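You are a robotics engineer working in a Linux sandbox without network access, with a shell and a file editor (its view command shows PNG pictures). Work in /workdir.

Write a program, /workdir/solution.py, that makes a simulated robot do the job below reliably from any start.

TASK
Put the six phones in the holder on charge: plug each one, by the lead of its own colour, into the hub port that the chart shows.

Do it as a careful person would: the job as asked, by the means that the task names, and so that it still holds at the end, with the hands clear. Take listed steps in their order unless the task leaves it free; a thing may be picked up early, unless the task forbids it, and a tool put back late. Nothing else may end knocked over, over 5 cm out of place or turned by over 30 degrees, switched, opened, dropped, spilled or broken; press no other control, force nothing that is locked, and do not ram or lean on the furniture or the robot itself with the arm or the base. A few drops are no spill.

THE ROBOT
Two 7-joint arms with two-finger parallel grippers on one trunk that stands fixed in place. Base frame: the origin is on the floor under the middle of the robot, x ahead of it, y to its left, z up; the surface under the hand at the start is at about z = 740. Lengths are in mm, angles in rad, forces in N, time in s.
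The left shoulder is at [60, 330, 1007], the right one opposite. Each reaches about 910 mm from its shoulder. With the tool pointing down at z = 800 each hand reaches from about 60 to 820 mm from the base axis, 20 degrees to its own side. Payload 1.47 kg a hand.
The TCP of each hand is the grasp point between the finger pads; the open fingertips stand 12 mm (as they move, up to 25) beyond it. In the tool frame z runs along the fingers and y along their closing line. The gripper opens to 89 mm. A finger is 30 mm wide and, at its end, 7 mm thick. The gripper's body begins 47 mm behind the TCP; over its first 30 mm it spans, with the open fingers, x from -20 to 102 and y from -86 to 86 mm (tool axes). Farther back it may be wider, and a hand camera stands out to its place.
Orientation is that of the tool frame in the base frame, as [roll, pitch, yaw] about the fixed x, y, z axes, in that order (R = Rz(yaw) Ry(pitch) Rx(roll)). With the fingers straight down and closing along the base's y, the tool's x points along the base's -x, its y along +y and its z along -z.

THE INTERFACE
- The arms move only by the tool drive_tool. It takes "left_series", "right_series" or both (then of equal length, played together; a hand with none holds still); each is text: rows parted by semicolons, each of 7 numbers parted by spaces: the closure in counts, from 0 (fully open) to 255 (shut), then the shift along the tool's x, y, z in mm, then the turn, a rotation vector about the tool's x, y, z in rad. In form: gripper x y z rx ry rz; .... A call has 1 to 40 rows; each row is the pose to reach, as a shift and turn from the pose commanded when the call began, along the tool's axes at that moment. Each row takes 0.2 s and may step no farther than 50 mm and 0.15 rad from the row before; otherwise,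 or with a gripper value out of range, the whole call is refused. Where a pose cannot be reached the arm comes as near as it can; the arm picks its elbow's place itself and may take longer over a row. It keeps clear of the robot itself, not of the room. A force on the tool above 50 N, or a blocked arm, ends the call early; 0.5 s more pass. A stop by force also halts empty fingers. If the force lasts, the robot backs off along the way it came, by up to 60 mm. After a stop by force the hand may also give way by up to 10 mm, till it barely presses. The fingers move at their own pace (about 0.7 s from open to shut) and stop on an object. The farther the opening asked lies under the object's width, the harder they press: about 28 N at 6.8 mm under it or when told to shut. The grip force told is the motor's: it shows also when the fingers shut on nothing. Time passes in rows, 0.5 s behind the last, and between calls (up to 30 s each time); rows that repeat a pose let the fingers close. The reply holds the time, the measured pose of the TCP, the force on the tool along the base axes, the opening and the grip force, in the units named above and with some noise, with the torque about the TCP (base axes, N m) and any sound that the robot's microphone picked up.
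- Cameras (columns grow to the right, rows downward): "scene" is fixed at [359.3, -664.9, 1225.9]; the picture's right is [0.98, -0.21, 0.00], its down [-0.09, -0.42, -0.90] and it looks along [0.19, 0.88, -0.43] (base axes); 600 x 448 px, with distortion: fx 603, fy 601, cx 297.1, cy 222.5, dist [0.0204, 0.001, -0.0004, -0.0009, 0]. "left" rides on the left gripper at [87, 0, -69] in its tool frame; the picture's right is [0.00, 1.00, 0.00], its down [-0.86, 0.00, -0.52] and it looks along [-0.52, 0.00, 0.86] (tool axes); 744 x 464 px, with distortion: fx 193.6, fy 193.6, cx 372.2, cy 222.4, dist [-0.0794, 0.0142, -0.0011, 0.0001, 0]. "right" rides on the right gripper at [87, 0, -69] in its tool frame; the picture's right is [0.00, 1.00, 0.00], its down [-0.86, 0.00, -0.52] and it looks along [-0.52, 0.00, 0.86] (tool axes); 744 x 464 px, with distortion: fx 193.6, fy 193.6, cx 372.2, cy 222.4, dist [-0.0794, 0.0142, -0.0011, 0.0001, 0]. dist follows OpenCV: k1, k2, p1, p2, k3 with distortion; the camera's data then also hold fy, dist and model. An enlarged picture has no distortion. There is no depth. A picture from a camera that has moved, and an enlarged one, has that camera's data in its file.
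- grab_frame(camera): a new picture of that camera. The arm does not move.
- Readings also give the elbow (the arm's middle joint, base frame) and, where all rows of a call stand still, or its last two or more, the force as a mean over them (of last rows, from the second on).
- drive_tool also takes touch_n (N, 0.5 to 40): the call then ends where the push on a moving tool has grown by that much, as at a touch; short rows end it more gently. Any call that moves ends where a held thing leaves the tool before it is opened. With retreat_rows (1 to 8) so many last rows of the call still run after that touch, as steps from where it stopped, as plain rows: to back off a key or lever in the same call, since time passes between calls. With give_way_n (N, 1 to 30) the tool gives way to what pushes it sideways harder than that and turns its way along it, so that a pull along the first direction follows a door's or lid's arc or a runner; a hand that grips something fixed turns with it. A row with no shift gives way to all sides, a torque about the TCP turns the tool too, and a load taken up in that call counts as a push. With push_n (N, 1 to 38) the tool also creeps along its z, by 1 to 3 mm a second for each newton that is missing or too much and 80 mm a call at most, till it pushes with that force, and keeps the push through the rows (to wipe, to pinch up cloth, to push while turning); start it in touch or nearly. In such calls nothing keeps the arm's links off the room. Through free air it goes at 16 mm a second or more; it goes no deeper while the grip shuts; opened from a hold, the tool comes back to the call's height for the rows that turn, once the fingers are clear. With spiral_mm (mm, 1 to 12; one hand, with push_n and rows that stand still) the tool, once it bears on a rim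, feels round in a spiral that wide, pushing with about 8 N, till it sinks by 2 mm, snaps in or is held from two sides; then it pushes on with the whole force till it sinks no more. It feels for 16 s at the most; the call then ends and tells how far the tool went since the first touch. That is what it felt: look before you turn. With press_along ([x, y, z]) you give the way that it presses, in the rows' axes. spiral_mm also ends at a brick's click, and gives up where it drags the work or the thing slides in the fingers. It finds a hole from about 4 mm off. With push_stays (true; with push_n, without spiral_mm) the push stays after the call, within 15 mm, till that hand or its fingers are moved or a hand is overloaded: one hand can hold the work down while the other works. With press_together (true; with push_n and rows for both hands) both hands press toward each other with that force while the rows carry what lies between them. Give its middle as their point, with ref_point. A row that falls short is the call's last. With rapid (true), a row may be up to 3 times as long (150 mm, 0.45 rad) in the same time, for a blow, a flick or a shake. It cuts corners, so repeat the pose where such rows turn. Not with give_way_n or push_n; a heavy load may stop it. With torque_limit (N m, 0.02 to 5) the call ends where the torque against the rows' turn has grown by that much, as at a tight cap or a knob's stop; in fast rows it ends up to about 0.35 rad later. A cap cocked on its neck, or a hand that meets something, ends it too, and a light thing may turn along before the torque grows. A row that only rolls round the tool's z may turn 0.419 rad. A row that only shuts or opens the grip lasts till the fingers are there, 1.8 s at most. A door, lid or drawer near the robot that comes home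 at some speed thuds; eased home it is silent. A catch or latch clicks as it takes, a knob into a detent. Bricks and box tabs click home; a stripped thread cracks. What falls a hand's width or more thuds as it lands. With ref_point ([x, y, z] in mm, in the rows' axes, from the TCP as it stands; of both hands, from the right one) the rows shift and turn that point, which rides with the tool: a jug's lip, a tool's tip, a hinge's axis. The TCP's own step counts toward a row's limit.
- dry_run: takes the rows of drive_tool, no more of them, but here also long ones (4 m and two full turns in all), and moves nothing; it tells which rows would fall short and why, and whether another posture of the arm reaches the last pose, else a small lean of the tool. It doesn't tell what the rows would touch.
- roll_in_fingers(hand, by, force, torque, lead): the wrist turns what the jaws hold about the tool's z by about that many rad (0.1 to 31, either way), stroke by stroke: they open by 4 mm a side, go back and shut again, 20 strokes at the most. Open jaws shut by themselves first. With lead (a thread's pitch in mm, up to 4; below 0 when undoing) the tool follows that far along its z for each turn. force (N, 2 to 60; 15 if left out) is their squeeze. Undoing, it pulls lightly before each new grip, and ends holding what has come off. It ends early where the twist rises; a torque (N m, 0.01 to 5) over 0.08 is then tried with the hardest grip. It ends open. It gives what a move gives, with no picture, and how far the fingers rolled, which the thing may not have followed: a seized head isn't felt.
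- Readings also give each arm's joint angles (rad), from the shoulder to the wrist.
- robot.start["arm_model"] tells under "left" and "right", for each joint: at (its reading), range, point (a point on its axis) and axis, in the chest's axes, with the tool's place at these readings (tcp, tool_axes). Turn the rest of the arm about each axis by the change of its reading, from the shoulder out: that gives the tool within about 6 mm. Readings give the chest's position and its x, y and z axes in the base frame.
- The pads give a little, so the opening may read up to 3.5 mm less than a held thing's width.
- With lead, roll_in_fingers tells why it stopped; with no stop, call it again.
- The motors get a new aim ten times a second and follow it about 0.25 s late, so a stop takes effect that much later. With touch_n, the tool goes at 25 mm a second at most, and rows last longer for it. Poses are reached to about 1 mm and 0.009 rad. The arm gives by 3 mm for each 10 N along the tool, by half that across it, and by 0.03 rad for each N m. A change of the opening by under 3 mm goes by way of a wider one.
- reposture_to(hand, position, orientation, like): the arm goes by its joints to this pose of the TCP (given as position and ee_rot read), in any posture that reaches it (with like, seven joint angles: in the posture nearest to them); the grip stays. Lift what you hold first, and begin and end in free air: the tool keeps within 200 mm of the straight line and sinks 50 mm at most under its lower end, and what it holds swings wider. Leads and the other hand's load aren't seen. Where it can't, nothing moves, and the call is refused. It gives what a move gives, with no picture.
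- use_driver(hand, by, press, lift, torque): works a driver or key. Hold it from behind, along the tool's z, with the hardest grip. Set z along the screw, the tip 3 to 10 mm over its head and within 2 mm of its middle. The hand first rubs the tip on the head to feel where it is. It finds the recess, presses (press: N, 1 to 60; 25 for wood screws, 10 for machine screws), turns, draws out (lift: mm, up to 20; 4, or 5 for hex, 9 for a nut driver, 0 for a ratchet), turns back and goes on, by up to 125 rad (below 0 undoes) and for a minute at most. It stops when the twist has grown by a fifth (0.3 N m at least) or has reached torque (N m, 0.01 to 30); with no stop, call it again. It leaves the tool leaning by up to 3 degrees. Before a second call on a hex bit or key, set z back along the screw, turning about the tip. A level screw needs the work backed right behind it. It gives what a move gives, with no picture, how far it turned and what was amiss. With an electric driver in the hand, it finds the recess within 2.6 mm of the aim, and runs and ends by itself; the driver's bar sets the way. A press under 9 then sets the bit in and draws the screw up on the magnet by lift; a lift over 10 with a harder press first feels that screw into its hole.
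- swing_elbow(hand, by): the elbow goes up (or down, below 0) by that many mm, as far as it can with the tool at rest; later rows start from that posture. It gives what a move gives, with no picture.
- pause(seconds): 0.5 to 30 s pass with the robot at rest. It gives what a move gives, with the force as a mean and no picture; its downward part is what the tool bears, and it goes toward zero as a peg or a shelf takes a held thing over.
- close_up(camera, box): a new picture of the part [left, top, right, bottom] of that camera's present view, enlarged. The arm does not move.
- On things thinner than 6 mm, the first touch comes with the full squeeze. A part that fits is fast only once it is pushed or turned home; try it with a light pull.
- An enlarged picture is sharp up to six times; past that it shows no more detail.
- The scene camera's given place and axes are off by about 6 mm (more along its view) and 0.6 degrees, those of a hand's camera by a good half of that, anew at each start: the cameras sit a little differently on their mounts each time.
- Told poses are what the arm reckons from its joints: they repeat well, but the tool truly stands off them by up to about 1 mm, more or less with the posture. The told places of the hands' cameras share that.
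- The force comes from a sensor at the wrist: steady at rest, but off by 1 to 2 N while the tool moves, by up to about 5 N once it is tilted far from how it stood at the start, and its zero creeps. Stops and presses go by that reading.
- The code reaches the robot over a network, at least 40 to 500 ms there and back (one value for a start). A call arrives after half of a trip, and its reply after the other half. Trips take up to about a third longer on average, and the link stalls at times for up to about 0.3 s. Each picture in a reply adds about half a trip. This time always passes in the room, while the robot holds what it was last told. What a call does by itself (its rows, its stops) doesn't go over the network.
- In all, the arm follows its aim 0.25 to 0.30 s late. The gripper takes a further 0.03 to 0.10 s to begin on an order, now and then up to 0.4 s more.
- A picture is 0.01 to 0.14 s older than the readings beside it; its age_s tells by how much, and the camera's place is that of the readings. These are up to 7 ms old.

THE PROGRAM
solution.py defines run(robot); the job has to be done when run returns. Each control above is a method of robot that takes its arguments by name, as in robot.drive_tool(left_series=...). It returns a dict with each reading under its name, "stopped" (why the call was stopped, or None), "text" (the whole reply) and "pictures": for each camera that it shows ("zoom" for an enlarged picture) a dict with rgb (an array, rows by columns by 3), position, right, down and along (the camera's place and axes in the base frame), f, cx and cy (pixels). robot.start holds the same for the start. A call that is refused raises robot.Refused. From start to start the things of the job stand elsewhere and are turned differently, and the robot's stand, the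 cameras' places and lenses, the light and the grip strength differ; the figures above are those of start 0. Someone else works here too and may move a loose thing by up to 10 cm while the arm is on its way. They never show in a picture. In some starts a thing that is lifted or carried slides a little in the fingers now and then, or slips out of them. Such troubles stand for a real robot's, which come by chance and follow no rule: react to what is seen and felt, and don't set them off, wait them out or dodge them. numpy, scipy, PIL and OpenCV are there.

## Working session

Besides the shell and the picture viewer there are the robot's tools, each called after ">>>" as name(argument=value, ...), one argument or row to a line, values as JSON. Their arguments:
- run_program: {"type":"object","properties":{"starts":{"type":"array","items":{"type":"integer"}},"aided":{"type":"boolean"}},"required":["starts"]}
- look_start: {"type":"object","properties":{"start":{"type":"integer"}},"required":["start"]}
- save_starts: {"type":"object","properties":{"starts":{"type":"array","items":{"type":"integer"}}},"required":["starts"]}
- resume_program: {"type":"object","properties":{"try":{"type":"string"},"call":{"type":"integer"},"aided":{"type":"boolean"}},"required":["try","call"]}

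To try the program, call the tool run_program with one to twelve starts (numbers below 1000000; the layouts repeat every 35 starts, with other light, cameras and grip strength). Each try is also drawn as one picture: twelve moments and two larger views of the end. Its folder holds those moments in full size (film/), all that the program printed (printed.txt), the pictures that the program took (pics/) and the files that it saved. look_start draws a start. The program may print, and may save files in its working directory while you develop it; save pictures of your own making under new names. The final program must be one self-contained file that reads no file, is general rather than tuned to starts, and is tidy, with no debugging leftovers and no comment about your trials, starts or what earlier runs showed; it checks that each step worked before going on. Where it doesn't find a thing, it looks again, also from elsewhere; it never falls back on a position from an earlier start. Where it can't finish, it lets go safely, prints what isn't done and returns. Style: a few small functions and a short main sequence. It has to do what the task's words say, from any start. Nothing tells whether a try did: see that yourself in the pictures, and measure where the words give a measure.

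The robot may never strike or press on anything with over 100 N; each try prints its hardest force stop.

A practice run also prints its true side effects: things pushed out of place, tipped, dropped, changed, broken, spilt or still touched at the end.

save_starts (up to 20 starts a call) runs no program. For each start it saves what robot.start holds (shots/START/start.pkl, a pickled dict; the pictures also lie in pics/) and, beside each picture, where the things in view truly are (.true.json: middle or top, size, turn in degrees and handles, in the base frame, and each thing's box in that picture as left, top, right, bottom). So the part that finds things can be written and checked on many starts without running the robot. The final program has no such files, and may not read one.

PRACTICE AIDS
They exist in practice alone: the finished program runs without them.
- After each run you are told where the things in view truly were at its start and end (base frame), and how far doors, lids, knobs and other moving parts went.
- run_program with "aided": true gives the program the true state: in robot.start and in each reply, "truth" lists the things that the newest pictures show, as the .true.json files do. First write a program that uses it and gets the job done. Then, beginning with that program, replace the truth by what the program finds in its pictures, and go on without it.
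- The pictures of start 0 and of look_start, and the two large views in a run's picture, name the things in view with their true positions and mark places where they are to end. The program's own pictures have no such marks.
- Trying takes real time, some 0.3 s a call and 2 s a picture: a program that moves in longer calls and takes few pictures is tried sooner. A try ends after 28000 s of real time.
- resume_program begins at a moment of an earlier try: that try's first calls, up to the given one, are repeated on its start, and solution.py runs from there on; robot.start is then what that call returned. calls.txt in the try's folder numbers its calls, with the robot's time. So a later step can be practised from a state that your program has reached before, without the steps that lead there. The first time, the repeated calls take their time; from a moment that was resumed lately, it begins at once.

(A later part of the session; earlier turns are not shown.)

```bash
cd /workdir && ls && cat mk.sh && wc -l src/*.py && cat src/a_head.py src/dev.py src/b_arm.py
```

```text
base.py
dv.py
ex.py
geo.py
kin.py
mk.sh
mm.py
mont.py
pics
runs
shots
solution.py
src
start0
t1.py
t2.py
tmp
#!/bin/bash
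cd /workdir; cat src/a_head.py src/dev.py src/[b-y]_*.py $1 > solution.py
   37 src/a_head.py
  173 src/b_arm.py
   74 src/c_view.py
   35 src/d_bench.py
  119 src/d_hub.py
   30 src/dev.py
  128 src/e_plug.py
   87 src/f_survey.py
   69 src/g_pick.py
   59 src/h_seat.py
   19 src/y_main.py
  830 total
import itertools
from collections import namedtuple

import cv2
import numpy as np
from scipy.optimize import least_squares, linear_sum_assignment
from scipy.spatial.transform import Rotation as Rot

X, Y, Z = np.eye(3)
TABLE = 740.0
PAINTS = {"red": (0.62, 0.17, 0.15), "blue": (0.16, 0.28, 0.54), "green": (0.19, 0.47, 0.27),
          "yellow": (0.88, 0.71, 0.13), "purple": (0.52, 0.35, 0.75), "white": (1.0, 1.0, 1.0)}

# A plug: width, thickness and length of its body, radius of its edges, length of its tip, size of its socket.
Kind = namedtuple("Kind", "name width thick length radius tip socket")
WIDE = Kind("wide", 16.05, 9.0, 28.0, 1.9, 9.0, (6.6, 14.2))
FLAT = Kind("flat", 13.1, 8.0, 26.0, 1.9, 7.0, (5.0, 10.5))
ROUND = Kind("round", 10.15, 10.15, 27.5, 5.07, 12.0, (4.8, 4.8))
BEVEL = 1.8
PORTS = np.outer(85 - 34 * np.arange(6), Y)


def unit(v):
    return np.asarray(v, float) / np.linalg.norm(v)


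def turn(vector):
    return Rot.from_rotvec(vector).as_matrix()


def frame(z, x):
    """The rotation with this z axis whose x axis lies nearest to x."""
    z = unit(z)
    x = unit(x - z * np.dot(x, z))
    return np.column_stack([x, np.cross(z, x), z])


import pickle, time
_T0 = time.time()
_LOG = open('log.txt', 'w') if __name__ != 'lib' else None
def note(*a):
    print(*a, file=_LOG, flush=True)
def log(kind, h, p, R, extra=''):
    e = '' if R is None else np.round(Rot.from_matrix(h.R.T @ R).as_rotvec(), 3)
    note(f"  {kind} {h.side[0]} t={h.reply['t']} rt={time.time()-_T0:.0f} p={h.p} err={'' if p is None else np.round(h.p - p, 1)} {e} F={h.force} w={h.width} q={np.round(h.q,2)} {extra}", (h.stopped or '')[:160], *[f'{k}: {v}' for k, v in h.reply.items() if not k.startswith(('left', 'right', 'chest', 'text', 'truth', 'stopped', 'pictures')) and k != 't'])
def dump(name, v, **kw):
    d = dict(v.__dict__); d['paints'] = {}; ok, d['rgb'] = cv2.imencode('.png', v.rgb[..., ::-1]); d.update(kw)
    for k in ('plugs',):
        if k in d: d[k] = [(p.colour, p.kind.name, p.at, p.axes, p.score) for p in d[k]]
    if 'guess' in d: p = d['guess']; d['guess'] = (p.colour, p.kind.name, p.at, p.axes, p.score)
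    pickle.dump(d, open(name + '.pkl', 'wb'))


_N = [0]
def tag():
    _N[0] += 1
    return f'{_N[0]:03d}'
def brief(p):
    a = p.axes[:, 0]
    return f"{p.colour} {p.kind.name} {np.round(p.at, 1)} yaw={np.degrees(np.arctan2(a[1], a[0])):.0f} dip={np.degrees(np.arcsin(-a[2])):.0f} roll={np.degrees(np.arcsin(p.axes[2, 1])):.0f} s={p.score:.2f}"
def truth_of(view, p, hand=None):
    for t in (hand.reply.get('truth') if hand else view.truths) or []:
        if t['name'] == f"{p.colour} {'wide' if p.kind is WIDE else 'small'} plug":
            return f"TRUE {t['centre']} yaw {t['yaw']} tilt {t['tilt']} z {t['foot_top_z']}" + ('' if hand else f" err {np.round(p.at + p.axes[:, 0] * (p.kind.tip - t['size'][2] / 2) - t['centre'], 1)}")
    return ''


class Chain:
    """Kinematics of one arm."""

    def __init__(self, start, side):
        model = start["arm_model"][side]
        chest, origin = np.array(start["chest axes"]).T, np.array(start["chest position"])
        self.zero, self.range = np.array(model["at"]), np.array(model["range"])
        self.points = np.array(model["point"]) @ chest.T + origin
        self.axes = np.array([unit(chest @ a) for a in model["axis"]])
        self.tcp, self.tool = chest @ model["tcp"] + origin, chest @ np.array(model["tool_axes"]).T

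    def forward(self, q):
        R, t, points, axes = np.eye(3), np.zeros(3), [], []
        for point, axis, step in zip(self.points, self.axes, turn(self.axes * (q - self.zero)[:, None])):
            points.append(R @ point + t)
            axes.append(R @ axis)
            t, R = t + R @ (point - step @ point), R @ step
        return R @ self.tcp + t, R @ self.tool, np.array(points), np.array(axes)

    def inverse(self, p, R, seed, wall):
        """Joints near the seed for a pose, clear of their limits and of the wall, and how far they miss it."""
        q, low, high = seed.copy(), self.range[:, 0] + 0.3, self.range[:, 1] - 0.3
        stay = np.array([1, 1, 4, 1, 1, 1, 1.0])
        for _ in range(60):
            at, tool, points, axes = self.forward(q)
            miss = np.r_[p - at, 300 * Rot.from_matrix(R @ tool.T).as_rotvec()]
            J = np.vstack([np.cross(axes, at - points).T, 300 * axes.T])
            over = np.clip(q, low, high) - q
            elbow = points[3] + 100 * axes[3]
            outward, beyond = np.cross(axes, elbow - points)[:, 1] * (np.arange(7) < 3), elbow[1] + 75 - wall
            H = J.T @ J + np.diag(stay + 400 * (over != 0) + 30) + 0.01 * np.outer(outward, outward) * (beyond > 0)
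            step = np.linalg.solve(H, J.T @ miss + stay * (seed - q) + 400 * over - 0.01 * outward * max(beyond, 0))
            q = q + step * min(1, 0.4 / np.abs(step).max())
            if np.abs(step).max() < 1e-3:
                break
        return q, np.linalg.norm(miss)

    def strain(self, q):
        """How awkward a posture is: near a limit, wrist straight, elbow low or far out."""
        elbow = self.forward(q)[2][3]
        room = np.minimum(q - self.range[:, 0], self.range[:, 1] - q)
        shortfalls = [*(6 * (0.45 - room)), 8 * (0.4 - abs(q[5])), (1080 - elbow[2]) / 50, (abs(elbow[1]) - 400) / 25]
        return np.sum(np.maximum(shortfalls, 0) ** 2) + 0.2 * q[2] ** 2

    def postures(self, p, R, wall):
        """All distinct postures that reach a pose."""
        wrist = p - 247 * R[:, 2] - self.points[0]
        heading, found = np.arctan2(wrist[1], wrist[0]) * self.axes[0, 2], []
        for swivel, (q5, q6) in itertools.product((0, 0.9, -0.9), ((0, 1), (0, -0.7), (1.7, 0.9), (-1.7, 0.9))):
            seed = np.array([heading - swivel, 0.3, swivel, 1.9, q5, q6, 0])
            _, tool, _, axes = self.forward(seed)
            roll = np.arctan2(np.cross(tool[:, 0], R[:, 0]) @ axes[6], tool[:, 0] @ R[:, 0])
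            for seed[6] in [roll] + [roll - 2 * np.pi * np.sign(roll)] * int(abs(roll) > 2.3):
                q, miss = self.inverse(p, R, seed, wall)
                legal = (q > self.range[:, 0] + 0.12).all() and (q < self.range[:, 1] - 0.12).all()
                if miss < 2.5 and legal and all(np.abs(q - other).max() > 0.4 for other in found):
                    found.append(q)
        return found

    def balls(self, q, opening):
        """Middles and radii of balls that cover the hand, the wrist and the elbow."""
        p, R, points, axes = self.forward(q)
        middles, radii = hand_balls(p, R, opening)
        arm = [points[5] + 45 * axes[5], points[5] - 45 * axes[5], points[3], points[3] + 100 * axes[3]]
        return np.vstack([middles, arm]), np.r_[radii, 45, 45, 55, 55]

    def route(self, q0, q1, arch, wall, depth=2):
        """Postures from q0 to q1 between which the TCP keeps to a line that arches up by so much."""
        middle = (self.forward(q0)[0] + self.forward(q1)[0]) / 2 + arch * Z
        at, tool = self.forward((q0 + q1) / 2)[:2]
        if depth == 0 or (np.linalg.norm(at - middle) < 30 and np.abs(q1 - q0).max() < 2.5):
            return [q1]
        q = self.inverse(middle, tool, (q0 + q1) / 2, wall)[0]
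        q = np.clip(q, self.range[:, 0] + 0.1, self.range[:, 1] - 0.1)
        return self.route(q0, q, arch / 4, wall, depth - 1) + self.route(q, q1, arch / 4, wall, depth - 1)


def hand_balls(p, R, opening):
    half = opening / 2
    side = [(11, half + 3.5, 20, 4), (-11, half + 3.5, 20, 4), (8, half + 7, 8, 7.5), (-8, half + 7, 8, 7.5),
            (0, half + 6, -16, 14), (0, 0.7 * half + 44, -42, 12), (0, 26, -68, 27), (0, 20, -115, 34)]
    balls = np.array([(x, s * y, z, r) for x, y, z, r in side for s in (1, -1)]
                     + [(-40, 0, -98, 24), (95, 0, -80, 24), (0, 0, -175, 45), (0, 0, -247, 45)])
    return p + balls[:, :3] @ R.T, balls[:, 3]


class Hand:
    """One arm with its gripper and camera."""

    def __init__(self, robot, side, bench):
        self.robot, self.side, self.bench, self.chain = robot, side, bench, Chain(robot.start, side)
        self.sign, self.closure = 1 if side == "left" else -1, 0
        self.mount, self.white = np.zeros(6), np.full(3, 210.0)
        self.read(robot.start)
        self.lens = robot.start["pictures"][side]
        eye, axes = View(self.lens, self).told
        self.camera = self.R.T @ (eye - self.p), self.R.T @ axes

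    def read(self, reply):
        get = lambda name: np.array(reply[f"{self.side}_{name}"], float)
        self.p, self.R = get("position"), Rot.from_euler("xyz", get("ee_rot")).as_matrix()
        self.q, self.force, self.width = get("joint angles"), get("force"), float(get("width"))
        self.stopped = reply["stopped"]
        self.reply = reply #DEV

    def move(self, p=None, R=None, opening=None, step=35.0, rest=0, **options):
        """A straight move of the TCP, after which `rest` rows stand still."""
        if opening is not None:
            self.closure = int(np.clip(round(255 * (1 - opening / 88.7)), 0, 255))
        shift = np.zeros(3) if p is None else self.R.T @ (p - self.p)
        spin = np.zeros(3) if R is None else Rot.from_matrix(self.R.T @ R).as_rotvec()
        count = int(min(40 - rest, max(np.linalg.norm(shift) / step, np.linalg.norm(spin) / 0.14) + 1))
        shares = [*np.linspace(0, 1, count + 1)[1:], *[1] * rest]
        rows = [f"{self.closure} " + " ".join(f"{v:.4f}" for v in s * np.r_[shift, spin]) for s in shares]
        self.read(self.robot.drive_tool(**{f"{self.side}_series": "; ".join(rows)}, **options))
        log('move', self, p, R, options) #DEV

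    def room(self, q):
        """How far each part of the arm stays from everything on the bench in a posture."""
        middles, radii = self.chain.balls(q, self.width)
        return np.minimum(self.bench.distance(middles), middles[:, 2] - TABLE) - radii

    def plan(self, goals):
        """The postures of the easiest clear route to one of the goal postures, or None."""
        routes = []
        for goal in sorted(goals, key=lambda q: self.chain.strain(q) + 0.2 * np.abs(q - self.q).sum())[:6]:
            least = np.minimum(np.minimum(self.room(self.q), self.room(goal)), 22) - 7
            for arch in (0, 60, 130, 200):
                route = self.chain.route(self.q, goal, arch, self.bench.wall)
                path = np.vstack([np.linspace(a, b, 7) for a, b in zip([self.q] + route, route)])
                if all((self.room(q) > least).all() for q in path):
                    tools = Rot.from_matrix([self.chain.forward(q)[1] for q in path])
                    effort = 0.1 * np.abs(np.diff(path, axis=0)).sum() + (tools[1:] * tools[:-1].inv()).magnitude().sum()
                    routes.append((self.chain.strain(goal) + 0.5 * effort + arch / 100, route))
                    break
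        return min(routes, key=lambda r: r[0])[1] if routes else None

    def travel(self, p, R, goals=None):
        """A move through free air to a pose; tells whether it got there."""
        goals = self.chain.postures(p, R, self.bench.wall) if goals is None else goals
        route = self.plan([q for q in goals if self.room(q).min() > 3])
        for q in route or []:
            at, tool = (p, R) if q is route[-1] else self.chain.forward(q)[:2]
            try:
                self.read(self.robot.reposture_to(hand=self.side, position=at.tolist(), like=q.tolist(),
                                                  orientation=Rot.from_matrix(tool).as_euler("xyz").tolist()))
            except self.robot.Refused as why:
                note('REFUSED', why) #DEV
                return False
            log('repo', self, at, tool, np.round(q - self.q, 2)) #DEV
            if self.stopped:
                return False
        if route is None: note('NOROUTE', self.side, p, R.ravel(), len(goals), [round(self.room(q).min()) for q in goals]) #DEV
        return route is not None

    def aim(self, eye, target, up=X):
        """Carries the camera to a place from which it looks at a target."""
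        R = frame(target - eye, np.cross(target - eye, up)) @ self.camera[1].T
        return self.travel(eye - R @ self.camera[0], R)

    def look(self, points, margin=6):
        """An enlarged picture that holds the given points."""
        whole = View(self.lens, self)
        whole.told = self.p + self.R @ self.camera[0], self.R @ self.camera[1]
        pixels, size = whole.place(self.mount).project(points), np.array(whole.rgb.shape[1::-1], float)
        half = size * np.clip(np.max((np.ptp(pixels, axis=0) / 2 + margin) / size), 1 / 12, 0.4)
        middle = np.clip((pixels.min(0) + pixels.max(0)) / 2, half, size - half)
        box = [int(round(v)) for v in (*(middle - half), *(middle + half))]
        reply = self.robot.close_up(camera=self.side, box=box)
        self.read(reply)
        return View(reply["pictures"]["zoom"], self)
```

```bash
cd /workdir && cat src/c_view.py src/d_bench.py src/d_hub.py
```

```text
class View:
    """A picture of a hand's camera, placed with the correction of that camera's mount."""

    def __init__(self, picture, hand):
        self.rgb, self.white, self.paints = np.asarray(picture["rgb"]), hand.white, {}
        self.focal = np.array([picture["f"], picture.get("fy", picture["f"])])
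        self.centre = np.array([picture["cx"], picture["cy"]])
        self.dist = np.array(picture.get("dist", np.zeros(5)), float)
        self.told = np.array(picture["position"]), np.column_stack([picture[k] for k in ("right", "down", "along")])
        self.place(hand.mount)
        self.tool, self.mount, self.truths = (hand.p.copy(), hand.R.copy()), hand.mount.copy(), hand.reply.get('truth') #DEV

    def place(self, mount):
        self.eye, self.axes = self.told[0] + self.told[1] @ mount[:3], self.told[1] @ turn(mount[3:])
        return self

    def project(self, points):
        local = (np.asarray(points, float) - self.eye) @ self.axes
        xy = local[..., :2] / np.maximum(local[..., 2:], 1)
        r2 = np.minimum((xy ** 2).sum(-1, keepdims=True), 9)
        k1, k2, p1, p2, _ = self.dist
        xy = xy * (1 + k1 * r2 + k2 * r2 ** 2 + 2 * (xy @ [p2, p1])[..., None]) + r2 * [p2, p1]
        return xy * self.focal + self.centre

    def ray(self, point):
        return unit(point - self.eye)

    def shows(self, points):
        pixels = self.project(points)
        return ((pixels > 0) & (pixels < self.rgb.shape[1::-1])).all(-1)

    def sample(self, points, image):
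        return pick(image, self.project(points))

    def paint(self, colour):
        """For each pixel about 1 where it shows that colour, and about 0 elsewhere."""
        if colour not in self.paints:
            rgb = cv2.GaussianBlur(self.rgb.astype(np.float32), (0, 0), 0.7) / self.white
            light = rgb.mean(-1)
            tint = (rgb - light[..., None]) / (light[..., None] + 0.04)
            if colour == "white":
                amount = light * (1.6 - 3 * np.linalg.norm(tint, axis=-1))
            else:
                hue = np.array(PAINTS[colour]) / np.mean(PAINTS[colour]) - 1
                along, across = tint @ unit(hue), tint @ unit(np.cross(hue, np.ones(3)))
                amount = (along - 1.3 * abs(across)) / np.linalg.norm(hue) * 1.4
            self.paints[colour] = np.clip(amount, 0, 1).astype(np.float32)
        return self.paints[colour]


def pick(image, pixels):
    flat = pixels.reshape(-1, pixels.shape[-2], 2).astype(np.float32)
    values = cv2.remap(image, flat, None, cv2.INTER_LINEAR, borderMode=cv2.BORDER_REPLICATE)
    return values.reshape(pixels.shape[:-1] + image.shape[2:])


def sheet(middle, half_height, half_width, step, up=X, left=Y):
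    """A grid of points in a plane, laid out like a picture of it."""
    rows = step * np.arange(round(half_height / step), -round(half_height / step) - 1, -1)[:, None, None]
    columns = step * np.arange(round(half_width / step), -round(half_width / step) - 1, -1)[None, :, None]
    return middle + rows * up + columns * left


def best_match(image, pattern, grid):
    """The grid point on which a pattern fits the image best, and how well."""
    _, score, _, (column, row) = cv2.minMaxLoc(cv2.matchTemplate(image, pattern, cv2.TM_CCOEFF_NORMED))
    return grid[row + pattern.shape[0] // 2, column + pattern.shape[1] // 2], score


def around(middle, *half):
    """The corners of a box."""
    return middle + np.array(list(itertools.product(*[(-h, h) for h in half])))


class Bench:
    """What stands on the table, as boxes: the hub, the holder, the phones, seated plugs, the chart and the wall."""

    def __init__(self):
        self.hub, self.heading, self.wall, self.ends, self.boxes = None, 0.0, 450.0, [], np.full((1, 2, 3), -1e4)

    def update(self):
        self.wall = self.hub[1] + 435
        floor = lambda at, low, high: [[*(at[:2] + low), 0], at + high]
        boxes = [floor(self.hub, [-41, -107], [31, 107, 0]), floor(self.hub, [275, -330], [900, 900, 900]),
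                 floor(self.hub, [-900, 435], [900, 900, 900]), floor(self.hub, [-170, -900], [900, -350, -5])]
        tops = np.array([end.at for end in self.ends if end.kind is not WIDE]).reshape(-1, 3)
        boxes += [floor(top, [-8, -38], [8, 38, 0]) for top in tops] + [floor(self.hub, [130, -229], [192, 229, 16])]
        for way in (1, -1):
            if ((tops[:, 1] - self.hub[1]) * way > 0).sum() < len(PAINTS) / 2:
                boxes.append(floor(self.hub + 112 * way * Y, [150, -112], [172, 112, 102]))
        boxes += [floor(end.at, [-6, -8], [6, 8, 45]) for end in self.ends if end.done]
        self.boxes = np.array(boxes)

    def distance(self, points):
        """How far points lie from the nearest box; below zero within one."""
        out = np.maximum(self.boxes[:, 0] - points[:, None], points[:, None] - self.boxes[:, 1])
        return (np.linalg.norm(np.maximum(out, 0), axis=-1) + np.minimum(out.max(-1), 0)).min(1)

    def landing(self, eye, point, height):
        """Where a thing of that height would lie if it shows in line with a point; None if it would hang."""
        levels = np.arange(TABLE + 70, TABLE - 0.5, -1.0)
        line = eye + (point - eye) * ((levels + height - eye[2]) / (point[2] - eye[2]))[:, None]
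        inside = np.r_[self.distance(line - height * Z) < 0, True]
        at = line[max(inside.argmax() - 1, 0)]
        resting = at[2] < TABLE + 1 + height or self.distance(at[None] - (height + 2) * Z)[0] < -0.5
        sight = np.linspace(at + 3 * Z, eye, 80)
        return at if resting and self.distance(sight).min() > 0 else None


def find_hub(view):
    """Rough middle of the hub's row of ports, and how well it matches."""
    grid = sheet(np.array([560, 60, TABLE + 35]), 240, 400, 2.0)
    x, y, _ = sheet(np.zeros(3), 56, 124, 2.0).transpose(2, 0, 1)
    pattern = ((x > -40) & (x < 30) & (abs(y) < 106)).astype(np.float32)
    pattern[(abs(x) < 4) & (abs(y) < 94) & (abs(y % 34 - 17) < 7)] = -1
    return best_match(view.sample(grid, view.rgb.min(-1).astype(np.float32)), pattern, grid)


def find_socket(view, guess, kind, colour, reach):
    """The socket near a guessed place on a level face of that colour, and how well it matches."""
    half = np.array(kind.socket) / 2
    grid = sheet(guess, *(half + 1.6 + reach), 0.2)
    offsets = abs(sheet(np.zeros(3), *(half + 1.6), 0.2)[..., :2] / half)
    pattern = ((np.linalg.norm(offsets, axis=-1) if kind is ROUND else offsets.max(-1)) > 1).astype(np.float32)
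    soften = lambda image: cv2.GaussianBlur(image, (0, 0), 2.5)
    return best_match(soften(view.sample(grid, view.paint(colour))), soften(pattern), grid)


def hub_white(view, hub):
    """The colour in which a camera shows the white top of the hub."""
    pixels = view.sample(sheet(hub - 5 * X, 28, 96, 2.0), view.rgb).reshape(-1, 3).astype(float)
    return np.median(pixels[pixels.sum(1) >= np.median(pixels.sum(1))], axis=0)


def fit_ports(views, hub):
    """The camera's mount and the hub's place and turn that agree best with the ports in several views."""
    seen = []
    for view in views:
        rough, _ = hub_near(view, hub)
        for port in PORTS:
            at, score = find_socket(view, rough + port, WIDE, "white", 7)
            if score > 0.8:
                seen.append((view, port, view.project(at), np.linalg.norm(at - view.eye) / view.focal[0]))

    def misses(v):
        off = [(view.place(v[:6]).project(v[6:9] + turn(Z * v[9]) @ port) - pixel) * scale / 0.3
               for view, port, pixel, scale in seen]
        return np.r_[np.ravel(off), v[:3] / 2.5, v[3:6] / 0.005, (v[6:9] - hub) / [30, 30, 0.8], v[9]]

    fit = least_squares(misses, np.r_[np.zeros(6), hub, 0], loss="soft_l1", x_scale="jac")
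    note('ports', len(seen), np.round(fit.x, 3), 'rms', np.std(fit.fun[:2 * len(seen)]) * 0.3) #DEV
    return fit.x[:6], fit.x[6:9], fit.x[9], len(seen)


def hub_near(view, hub):
    """The middle of the row of ports near a guessed place."""
    grid = sheet(hub, 24, 116, 0.5)
    x, y, _ = sheet(np.zeros(3), 8, 100, 0.5).transpose(2, 0, 1)
    pattern = 1 - ((abs(x) < 3.3) & (abs(y % 34 - 17) < 7.1)).astype(np.float32)
    return best_match(view.sample(grid, view.paint("white")), pattern, grid)


def crossing(sightings):
    """The point nearest to the lines from some eyes through some points, and how far it lies from them."""
    across = np.array([np.eye(3) - np.outer(unit(at - eye), unit(at - eye)) for eye, at in sightings])
    eyes = np.array([eye for eye, _ in sightings])
    point = np.linalg.solve(across.sum(0), np.einsum("nij,nj->i", across, eyes))
    return point, np.linalg.norm(np.einsum("nij,nj->ni", across, point - eyes), axis=1).max()


def phone_socket(view, hub, colour):
    """The socket in the top of the phone of that colour: its place at a guessed height, its kind and its score."""
    grid = sheet(hub + [160, 0, 95], 55, 290, 1.0)
    x, y, _ = abs(sheet(np.zeros(3), 10, 22, 1.0)).transpose(2, 0, 1)
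    pattern = ((x < 5.5) & ((x > 2.5) | (y > 4))).astype(np.float32)
    paint = view.sample(grid, view.paint(colour)) * view.shows(grid)
    top = grid.reshape(-1, 3)[cv2.filter2D(paint, -1, pattern - 0.7 * (x > 8)).argmax()]
    return max(((*find_socket(view, top, kind, colour, [4, 28]), kind) for kind in (FLAT, ROUND)), key=lambda s: s[1])


def find_phones(views, hub):
    """Place and kind of the socket of each phone that two views agree on."""
    phones = {}
    for colour in PAINTS:
        seen = [(view.eye, *phone_socket(view, hub, colour)) for view in views]
        seen = sorted((s for s in seen if s[2] > 0.85), key=lambda s: -s[2])
        for first, second in itertools.combinations(seen, 2):
            at, miss = crossing([first[:2], second[:2]])
            if miss < 1 and 70 < at[2] - hub[2] < 120:
                phones[colour] = at, first[3]
                note('phone', colour, np.round(at - hub, 1), first[3].name, round(miss, 2), round(first[2], 2), round(second[2], 2)) #DEV
                break
    return phones


def chart_digits(view):
    """The six digits of the chart: the mask of each, and the pixels on the line that leads to it."""
    light = cv2.GaussianBlur(view.rgb.max(-1), (0, 0), 0.8).astype(np.float32)
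    paper = cv2.morphologyEx(light, cv2.MORPH_CLOSE, np.ones((25, 25), np.uint8))
    _, labels, stats, _ = cv2.connectedComponentsWithStats((light < 0.55 * paper).astype(np.uint8))
    digits = []
    for label, (left, top, width, height, area) in enumerate(stats):
        box = np.s_[top:top + height, left:left + width]
        if 0.5 < width / height < 0.95 and 0.3 < area / (width * height) < 0.8 and paper[box].min() > 0.6 * paper.max():
            line = sheet(np.array([left + width / 2, top - 0.5 * height]), 0.15 * height, 0.3 * height, 1, Y[:2], X[:2])
            digits.append(((labels[box] == label).astype(np.float32), line))
    digits = sorted(digits, key=lambda digit: -len(digit[0]))[:6]
    return digits if len(digits) == 6 and len(digits[5][0]) > 0.8 * len(digits[0][0]) else None


def read_chart(chart, hub_view, ports):
    """The port for each colour: the one whose printed digit matches that at the end of the colour's line."""
    digits = chart_digits(chart)
    if digits is None:
        return None
    ink = 255 - hub_view.rgb.max(-1).astype(np.float32)
    printed = [hub_view.sample(sheet(port - 23 * X, 14, 11, 0.4), ink) for port in ports]
    glyphs = [cv2.resize(mask, (round(44 * mask.shape[1] / len(mask)), 44)) for mask, _ in digits]
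    alike = np.array([[cv2.matchTemplate(p, np.pad(g, 4), cv2.TM_CCOEFF_NORMED).max() for p in printed] for g in glyphs])
    tinted = np.array([[np.percentile(pick(chart.paint(colour), line), 90) * (colour != "white") for _, line in digits]
                       for colour in PAINTS])
    port_of, digit_of = (linear_sum_assignment(-table)[1] for table in (alike, tinted))
    note('chart', np.round(alike[range(6), port_of], 2), np.round(tinted[range(6), digit_of], 2), port_of[digit_of] + 1) #DEV
    if np.median(alike[range(6), port_of]) < 0.65 or np.sort(tinted[range(6), digit_of])[1] < 0.4:
        return None
    return dict(zip(PAINTS, ports[port_of[digit_of]]))
```

```bash
cd /workdir && cat src/e_plug.py src/f_survey.py
```

```text
# A plug's place is the middle of its body's front face; its axes are its way, its width and its thickness.
Plug = namedtuple("Plug", "colour kind at axes score", defaults=[0.0])


def body_points(kind):
    """Points on the rounded rims of a plug's body, in its own axes."""
    angles = np.radians(np.arange(7.5, 360, 15))
    ways = np.c_[np.cos(angles), np.sin(angles)]
    core = np.sign(ways) * (np.array([kind.width, kind.thick]) / 2 - kind.radius)
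    rims = []
    for bend in np.radians([0, 30, 60, 90]):
        back, rim = BEVEL * (1 - np.sin(bend)), core + ways * (kind.radius - BEVEL * (1 - np.cos(bend)))
        rims += [np.c_[np.full(len(rim), x), rim] for x in (-back, back - kind.length)]
    return np.vstack(rims)


def outline(view, plug, count=72):
    """Evenly spread points on the body's outline in a view, in its own axes, with their outward ways."""
    points = body_points(plug.kind)
    pixels = view.project(plug.at + points @ plug.axes.T)
    hull = cv2.convexHull(pixels.astype(np.float32), returnPoints=False)[:, 0]
    hull = np.r_[hull, hull[0]]
    sides = np.diff(pixels[hull], axis=0)
    run = np.r_[0, np.cumsum(np.linalg.norm(sides, axis=1))]
    marks = (np.arange(count) + 0.5) / count * run[-1]
    way = sides[np.searchsorted(run, marks) - 1]
    normals = np.c_[way[:, 1], -way[:, 0]] / np.linalg.norm(way, axis=1, keepdims=True)
    return np.column_stack([np.interp(marks, run, column) for column in points[hull].T]), normals


def edges(view, colour, pixels, normals, reach):
    """How many pixels out along each normal the colour ends, and how plainly."""
    steps = np.linspace(-reach, reach, 41)
    lines = pixels[:, None] + steps[:, None] * normals[:, None]
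    gap = max(1.5, reach / 8) * normals[:, None]
    paint, rgb = view.paint(colour), view.rgb.astype(np.float32)
    jump = np.linalg.norm(pick(rgb, lines - 0.6 * gap) - pick(rgb, lines + 0.6 * gap), axis=-1)
    ends = np.clip(pick(paint, lines - 2 * gap) - pick(paint, lines + 2 * gap), 0, 1)
    best = (jump * ends ** 2 * (1 - 0.5 * (steps / reach) ** 2)).argmax(1)
    return steps[best], ends[np.arange(len(best)), best]


def fit_plug(view, guess, slack, reaches=(3.5, 2, 1.2, 0.8)):
    """The plug whose outline fits a view best; slack tells how freely it shifts and turns about its own axes."""
    middle = guess.axes[:, 0] * -guess.kind.length / 2
    def moved(v):
        spin = turn(guess.axes @ v[3:])
        return guess._replace(at=guess.at + guess.axes @ v[:3] + middle - spin @ middle, axes=spin @ guess.axes)

    scale = view.focal[0] / ((guess.at - view.eye) @ view.axes[:, 2])
    blur, v = 0.5 + 0.05 * scale, np.zeros(6)
    for reach in reaches:
        points, normals = outline(view, moved(v))
        seen = lambda v: (lambda plug: view.project(plug.at + points @ plug.axes.T))(moved(v))
        pixels = seen(v)
        out, plain = edges(view, guess.colour, pixels, normals, max(reach * scale, 2.0))
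        off = lambda v: ((seen(v) - pixels) * normals).sum(1) - out
        loose = max(blur, reach * scale / 6)
        for _ in range(4):
            now = off(v)
            J = np.column_stack([(off(v + 1e-3 * e) - now) / 1e-3 for e in np.eye(6)])
            weight = plain / (loose ** 2 + now ** 2) / 4
            stiff = 1 / np.square(slack)
            v = v - np.linalg.solve(J.T * weight @ J + np.diag(stiff), J.T * weight @ now + stiff * v)
    return moved(v)._replace(score=np.mean(np.minimum(2 * plain, 1) * np.exp(-0.5 * (off(v) / blur) ** 2)))


def likely_places(image, shown, count=10):
    """Rows, columns and headings at which a map of paint, one pixel a millimetre, looks like a lying plug."""
    x, y, _ = sheet(np.zeros(3), 28, 28, 1.0).transpose(2, 0, 1)
    headings, scores = np.radians(np.arange(0, 180, 15)), []
    for heading in headings:
        along, across = abs(x * np.cos(heading) + y * np.sin(heading)), abs(y * np.cos(heading) - x * np.sin(heading))
        body = (along < 13) & (across < 5)
        beside = (along < 22) & (across > np.where(along < 18, 10, 4.5)) & (across < 13)
        scores.append(cv2.filter2D(image, -1, (body / body.sum() - beside / beside.sum()).astype(np.float32)))
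    best, places = np.max(scores, axis=0) * shown, []
    while len(places) < count and best.max() > 0.42:
        row, column = np.unravel_index(best.argmax(), best.shape)
        places.append((row, column, headings[np.argmax([score[row, column] for score in scores])]))
        cv2.circle(best, (int(column), int(row)), 13, 0, -1)
    return places


def facing(view, plug):
    """The plug turned so that its lead is behind it, scored down if no lead shows."""
    def tail(plug):
        strip = sheet(plug.at - (plug.kind.length + 11) * plug.axes[:, 0], 8, 2, 1.0, *plug.axes.T[:2])
        return view.sample(strip, view.paint(plug.colour)).max(1).mean()

    other = plug._replace(at=plug.at - plug.kind.length * plug.axes[:, 0], axes=plug.axes * [-1, -1, 1])
    best = max(plug, other, key=tail)
    body = sheet(middle_of(best), 11, 3, 1.0, *best.axes.T[:2])
    filled = view.sample(body, view.paint(plug.colour)).mean()
    return best._replace(score=best.score * min(1, 0.4 + tail(best)) * min(1, 0.3 + filled))


def middle_of(plug):
    return plug.at - plug.kind.length / 2 * plug.axes[:, 0]


def settle(view, colour, kinds, middle, axes, slack):
    """The best fit of any of the kinds to a plug that lies about there."""
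    guesses = [Plug(colour, kind, middle + axes[:, 0] * (kind.length / 2 + shift), axes)
               for kind in kinds for shift in (-5, 0, 5)]
    return max((facing(view, fit_plug(view, guess, slack)) for guess in guesses), key=lambda plug: plug.score)


def distinct(plugs):
    """The plugs without those that lie where a better one does."""
    kept = []
    for plug in sorted(plugs, key=lambda plug: -plug.score):
        if all(plug.colour != other.colour or np.linalg.norm(middle_of(plug) - middle_of(other)) > 14 for other in kept):
            kept.append(plug)
    return kept


def lying_plugs(view, bench, colour, kinds):
    """The plugs of one colour that a view shows lying about."""
    grid = sheet(np.array([*bench.hub[:2] + [30, 30], TABLE + 5]), 250, 410, 1.0)
    found = []
    for row, column, heading in likely_places(view.sample(grid, view.paint(colour)), view.shows(grid)):
        middle = bench.landing(view.eye, grid[row, column], 4.5)
        if middle is not None:
            found.append(settle(view, colour, kinds, middle, turn(Z * heading), [5, 5, 2, 0.1, 0.05, 0.2]))
    return distinct(plug for plug in found if plug.score > 0.45)


class End:
    """One plug of a lead, with the socket that it belongs in and the colour round that socket."""

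    def __init__(self, colour, kind, at, face):
        self.colour, self.kind, self.at, self.face, self.done, self.tries = colour, kind, at, face, False, 0

    def __str__(self):
        return f"the {self.colour} lead's plug for the {'hub' if self.kind is WIDE else 'phone'}"


def park(hand):
    """Takes the hand up and out of the way."""
    rise(hand)
    return hand.travel(hand.bench.hub + [-140, 290 * hand.sign, 260], frame([0.2, 0, -1], X))


def rise(hand, height=TABLE + 150):
    if hand.p[2] < height:
        hand.move(np.array([*hand.p[:2], height]))


def sight_hub(hands):
    """A first place for the hub, from the pictures at the start or else from above the table."""
    hub, score = max((find_hub(View(hand.lens, hand)) for hand in hands), key=lambda found: found[1])
    for eye in ([480, 0, 1080], [420, -100, 1120], [540, 60, 1120]):
        if score < 0.62 and hands[0].aim(np.array(eye), np.array([*eye[:2], TABLE])):
            hub, score = find_hub(hands[0].look(around(np.array([*eye[:2], TABLE]), 400, 400, 0)))
    return hub if score >= 0.62 else None


def calibrate(hand):
    """Finds the camera's mount and colour cast, and the hub, from three views of the ports; returns the first."""
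    bench, views, side = hand.bench, [], hand.sign * Y
    for eye, target, up in ((-60 * X + 70 * side + 200 * Z, -60 * X + 70 * side, X),
                            (-110 * X + 20 * side + 190 * Z, 30 * X + 20 * side, X),
                            (-100 * X + 60 * side + 190 * Z, 40 * X + 60 * side, -X)):
        if hand.aim(bench.hub + eye, bench.hub + target, up):
            views.append(hand.look(around(bench.hub - 15 * X, 35, 125, 0)))
    if not views:
        return None
    hand.white = hub_white(views[0], bench.hub)
    for view in views:
        view.white = hand.white
    mount, hub, heading, count = fit_ports(views, bench.hub)
    if count < 9:
        return None
    hand.mount, bench.hub = mount, hub
    bench.heading = heading if abs(heading) > 0.02 else 0.0
    bench.update()
    return views[0].place(mount)


def survey_phones(hand, wanted):
    """The sockets of the phones on the hand's side, from as many views as it takes."""
    hub, views, phones = hand.bench.hub, [], {}
    for x, y in ((130, 50), (130, 150), (100, 100), (150, 0)):
        if len(phones) < wanted and hand.aim(hub + [x, y * hand.sign, 290], hub + [x + 30, y * hand.sign, 0]):
            views.append(hand.look(around(hub + [160, 110 * hand.sign, 95], 20, 115, 0)))
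            phones = {c: s for c, s in find_phones(views, hub).items() if (s[0][1] - hub[1]) * hand.sign > 0}
    return phones


def survey_chart(hand, hub_view):
    """The port for each colour."""
    bench = hand.bench
    for eye in ([0, 0, 290], [40, -50, 320], [-40, 30, 260]):
        if hand.aim(bench.hub + eye, bench.hub + [330, 0, 50]):
            chart = hand.look(bench.hub + np.array([[290, 280, 80], [290, -280, 80], [370, 0, 370]]))
            ports = read_chart(chart, hub_view, bench.hub + PORTS @ turn(Z * bench.heading).T)
            if ports:
                return ports
    return {}


def search(hand, end):
    """The plugs that may be this end, as each of several views over the table shows them."""
    bench = hand.bench
    kinds = [other.kind for other in bench.ends if other.colour == end.colour]
    for x, y in ((40, 160), (50, 280), (60, 30), (-110, 200), (-110, 0)):
        spot = bench.hub + [x, y * hand.sign, -30]
        if hand.aim(spot + 300 * Z, spot - 40 * X):
            view = hand.look(around(spot + 30 * X, 130, 170, 0))
            plugs = lying_plugs(view, bench, end.colour, kinds)
            dump(f'{tag()}_search_{end.colour}', view, plugs=plugs); note('search', x, y, [brief(p) for p in plugs]) #DEV
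            yield from (plug for plug in plugs if plug.kind is end.kind and plug.score > 0.55)
```

```bash
cd /workdir && cat src/g_pick.py src/h_seat.py src/y_main.py; cat dv.py
```

```text
def grip_pose(plug, lean, roll):
    """The TCP's pose for a lying plug: leaning over its lead, with the fingers short of its front."""
    R = turn(X * roll) @ frame([np.sin(lean), 0, -np.cos(lean)], -X)
    p = np.array([-3.5 - R[0] @ [-15, 0, 24], 0, -plug.kind.thick / 2 - R[2] @ [15, 0, 24]])
    axes = frame(np.cross(plug.axes[:, 0], np.cross(Z, plug.axes[:, 0])), plug.axes[:, 0])
    return plug.at + axes @ p, axes @ R


def choose_grip(hand, plug):
    """Lean and roll of a grip that clears everything, and postures for it; None if there is none."""
    bench, opening = hand.bench, plug.kind.width + 7
    for roll, lean in itertools.product((0, 0.12, -0.12, 0.24, -0.24), (0.21, 0.32, 0.45)):
        p, R = grip_pose(plug, lean, roll)
        middles, radii = hand_balls(p + 3 * Z, R, opening)
        if (bench.distance(middles) - radii).min() > 1:
            goals = [q for q in hand.chain.postures(p, R, bench.wall) if hand.room(q)[-4:].min() > 3]
            if goals:
                return lean, roll, goals
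    return None


def clutter(view, plug):
    """The largest share that other leads cover of the plug's top and of the places where the fingers come down."""
    paints = np.max([view.paint(colour) for colour in PAINTS], axis=0)
    others = np.max([view.paint(colour) for colour in PAINTS if colour != plug.colour], axis=0)
    along, side, up = plug.axes.T
    shares = [view.sample(sheet(middle_of(plug) + up * plug.kind.thick / 2, 12, 3, 1.0, along, side), others)]
    for way in (side, -side):
        zone = sheet(plug.at - 24 * along + (plug.kind.width / 2 + 5) * way - 2 * up, 9, 3, 1.0, along, side)
        shares.append(view.sample(zone, paints))
    return max((share > 0.6).mean() for share in shares)


def close_look(hand, plug):
    """The plug as it shows from just above."""
    view = hand.look(around(middle_of(plug), 36, 36, 0))
    kinds = [end.kind for end in hand.bench.ends if end.colour == plug.colour]
    seen = settle(view, plug.colour, kinds, middle_of(plug), plug.axes, [5, 5, 2, 0.1, 0.05, 0.2])
    dump(f'{tag()}_close_{plug.colour}', view, plugs=[seen]); note('close', brief(seen), 'moved', np.round(seen.at - plug.at, 1), 'clutter', clutter(view, seen), truth_of(view, seen)) #DEV
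    return seen, view


def pick_up(hand, plug):
    """Grips a lying plug and lifts it; returns it in the tool's frame, or None."""
    grip = choose_grip(hand, plug)
    if grip is None:
        return None
    lean, roll, goals = grip
    note('grip', lean, roll) #DEV
    p, R = grip_pose(plug, lean, roll)
    hand.move(opening=plug.kind.width + 14)
    if not hand.travel(p + 110 * Z, R, [hand.chain.inverse(p + 110 * Z, R, q, hand.bench.wall)[0] for q in goals]):
        return None
    hand.move(p + 45 * Z, R)
    seen, view = close_look(hand, plug)
    if seen.kind is not plug.kind or seen.score < 0.5:
        return None
    p, R = grip_pose(seen, lean, roll)
    hand.move(p + 14 * Z, R, opening=plug.kind.width + 7, rest=1)
    hand.move(p - 2 * Z, R, step=3, touch_n=3)
    note('touch', np.round(hand.p - p, 1)) #DEV
    hand.move(np.array([*p[:2], hand.p[2] + 0.7]))
    at = hand.R.T @ (seen.at - hand.p)
    held = seen._replace(at=at * [1, 0, 1], axes=frame(np.cross(hand.R.T @ seen.axes[:, 0], Y), hand.R.T @ seen.axes[:, 0] * [1, 0, 1]))
    hand.move(opening=0, rest=1)
    hand.move(hand.p + 70 * Z, step=20)
    return held if abs(hand.width - plug.kind.width) < 1.5 else None


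def in_hand(hand, held):
    """The held plug as the camera shows it now, in the tool's frame."""
    guess = held._replace(at=hand.p + hand.R @ held.at, axes=hand.R @ held.axes)
    view = hand.look(around(middle_of(guess), 12, 12, 22))
    seen = fit_plug(view, guess, [4, 1, 2, 0.02, 0.08, 0.02])
    dump(f'{tag()}_held_{held.colour}', view, plugs=[seen], guess=guess); note('held', brief(seen), 'moved', np.round(guess.axes.T @ (seen.at - guess.at), 1), np.round(Rot.from_matrix(guess.axes.T @ seen.axes).as_rotvec(), 3), truth_of(view, seen)) #DEV
    return seen._replace(at=hand.R.T @ (seen.at - hand.p), axes=hand.R.T @ seen.axes)


def over(hand, held, tip):
    """The TCP's pose that holds the plug upright with its tip at a point."""
    R = turn(Z * hand.bench.heading) @ frame(-X, -Z) @ held.axes.T
    return tip - R @ (held.at + held.kind.tip * held.axes[:, 0]), R


def tip_of(hand, held):
    return hand.p + hand.R @ (held.at + held.kind.tip * held.axes[:, 0])


def seat(hand, end, held):
    """Carries a held plug to its socket and pushes it home; tells whether it sits."""
    if not hand.travel(*over(hand, held, end.at + [-105, 0, 40])):
        return False
    held = in_hand(hand, held)
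    hand.move(*over(hand, held, end.at + 30 * Z))
    hand.move(*over(hand, held, end.at + 16 * Z))
    view = hand.look(around(end.at + 15 * Z, 10, 14, 20))
    at, score = find_socket(view, end.at, end.kind, end.face, 4)
    dump(f'{tag()}_socket_{held.colour}', view, socket=at); note('socket', np.round(at - end.at, 1), round(score, 2)) #DEV
    if score > 0.8:
        end.at = at
    hand.move(*over(hand, held, end.at + 4 * Z))
    hand.move(*over(hand, held, end.at + 2 * Z))
    hand.move(rest=2, push_n=18, spiral_mm=4, press_along=(hand.R.T @ -Z).tolist())
    note('SEAT', end, np.round(tip_of(hand, held) - end.at, 1), hand.reply['text'].split('left_position')[0], {k: v for k, v in hand.reply.items() if not k.startswith(('left', 'right', 'chest', 'text', 'truth'))}) #DEV
    dump(f'{tag()}_seated_{held.colour}', hand.look(around(end.at + 15 * Z, 10, 14, 20))); note(truth_of(view, held, hand)) #DEV
    return end.at[2] - tip_of(hand, held)[2] > held.kind.tip - 2.5


def let_go(hand):
    hand.move(opening=hand.width + 6, rest=1)
    hand.move(hand.p - 70 * X + 12 * Z, step=20)


def connect(hand, end):
    """One try at plugging in one end of a lead."""
    note('=====', end) #DEV
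    for plug in search(hand, end):
        held = pick_up(hand, plug)
        if held:
            end.done = seat(hand, end, held)
            let_go(hand)
            hand.bench.update()
        rise(hand)
        hand.move(opening=89)
        dump(f'{tag()}_scene', View(hand.robot.grab_frame(camera='scene')['pictures']['scene'], hand)) #DEV
        return


def run(robot):
    bench = Bench()
    hands = [Hand(robot, side, bench) for side in ("right", "left")]
    bench.hub = sight_hub(hands)
    bench.update()
    park(hands[1])
    ports = {}
    for hand in hands:
        hub_view = calibrate(hand)
        ports = ports or survey_chart(hand, hub_view)
        mine = []
        for colour, (at, kind) in survey_phones(hand, 3).items():
            mine += [End(colour, WIDE, ports[colour], "white"), End(colour, kind, at, colour)]
        bench.ends += mine
        bench.update()
        mine.sort(key=lambda end: abs(ports[end.colour][1] - bench.hub[1]))
        for end in mine:
            connect(hand, end)
        park(hand)
import pickle, glob, sys, os, numpy as np, cv2, importlib.util
sys.path.insert(0,'/workdir')
src=''.join(open(f).read() for f in ['/workdir/src/a_head.py','/workdir/src/dev.py']+sorted(glob.glob('/workdir/src/[b-y]_*.py')))
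open('/workdir/tmp/lib.py','w').write(src)
sys.path.insert(0,'/workdir/tmp')
from lib import *
import lib
np.set_printoptions(precision=2,suppress=True,linewidth=170)
def load(f):
    d=pickle.load(open(f,'rb')); v=View.__new__(View); v.white=np.full(3,210.); v.paints={}; v.__dict__.update(d)
    v.rgb=cv2.imdecode(d['rgb'],1)[...,::-1].copy(); v.name=os.path.basename(f)[:-4]; return v
def montage(ims,nc,sc=1.0,names=None,out='/workdir/tmp/a.png'):
    H=max(i.shape[0] for i in ims); W=max(i.shape[1] for i in ims); t=[]
    for k,i in enumerate(ims):
        if i.ndim==2: i=np.dstack([i]*3)
        c=np.zeros((H,W,3),np.uint8); c[:i.shape[0],:i.shape[1]]=i
        c=cv2.resize(c,None,fx=sc,fy=sc,interpolation=cv2.INTER_AREA if sc<1 else cv2.INTER_CUBIC)
        if names: cv2.putText(c,str(names[k]),(3,14),0,0.5,(255,255,0),1)
        t.append(c)
    while len(t)%nc: t.append(np.zeros_like(t[0]))
    cv2.imwrite(out,np.vstack([np.hstack(t[j:j+nc]) for j in range(0,len(t),nc)])[...,::-1])
def show(files,nc,sc):
    vs=[load(f) for f in files]; montage([v.rgb for v in vs],nc,sc,[v.name for v in vs])
def calib(v,d,side):
    m,h,W=pickle.load(open('/workdir/tmp/cal.pkl','rb'))[d,side]; v.white=W; v.place(m); v.hub=h; return v
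def draw(v,plug,im=None,col=(255,0,255)):
    im=v.rgb.copy() if im is None else im
    pts,_=outline(v,plug)
    for u in v.project(plug.at+np.vstack([pts,[[plug.kind.tip,0,0]]])@plug.axes.T): cv2.circle(im,tuple(np.round(u*16).astype(int)),16,col,-1,cv2.LINE_AA,4)
    return im
KINDS={k.name:k for k in (WIDE,FLAT,ROUND)}
def P(t): return Plug(t[0],KINDS[t[1]],*t[2:])
def drawn(f):
    v=load(f); im=v.rgb.copy()
    for t in getattr(v,'plugs',[]): draw(v,P(t),im)
    if hasattr(v,'socket'): cv2.drawMarker(im,tuple(np.round(v.project(v.socket)).astype(int)),(255,0,255),0,12)
    return im
def look(pat,nc,sc,crop=None):
    fs=sorted(f for p in pat.split() for f in glob.glob('/workdir/runs/'+p+'.pkl'))
    montage([drawn(f)[:,crop:744-crop] if crop else drawn(f) for f in fs],nc,sc,[f.split('/')[-2].split('start')[1]+':'+os.path.basename(f)[:-4] for f in fs])
```

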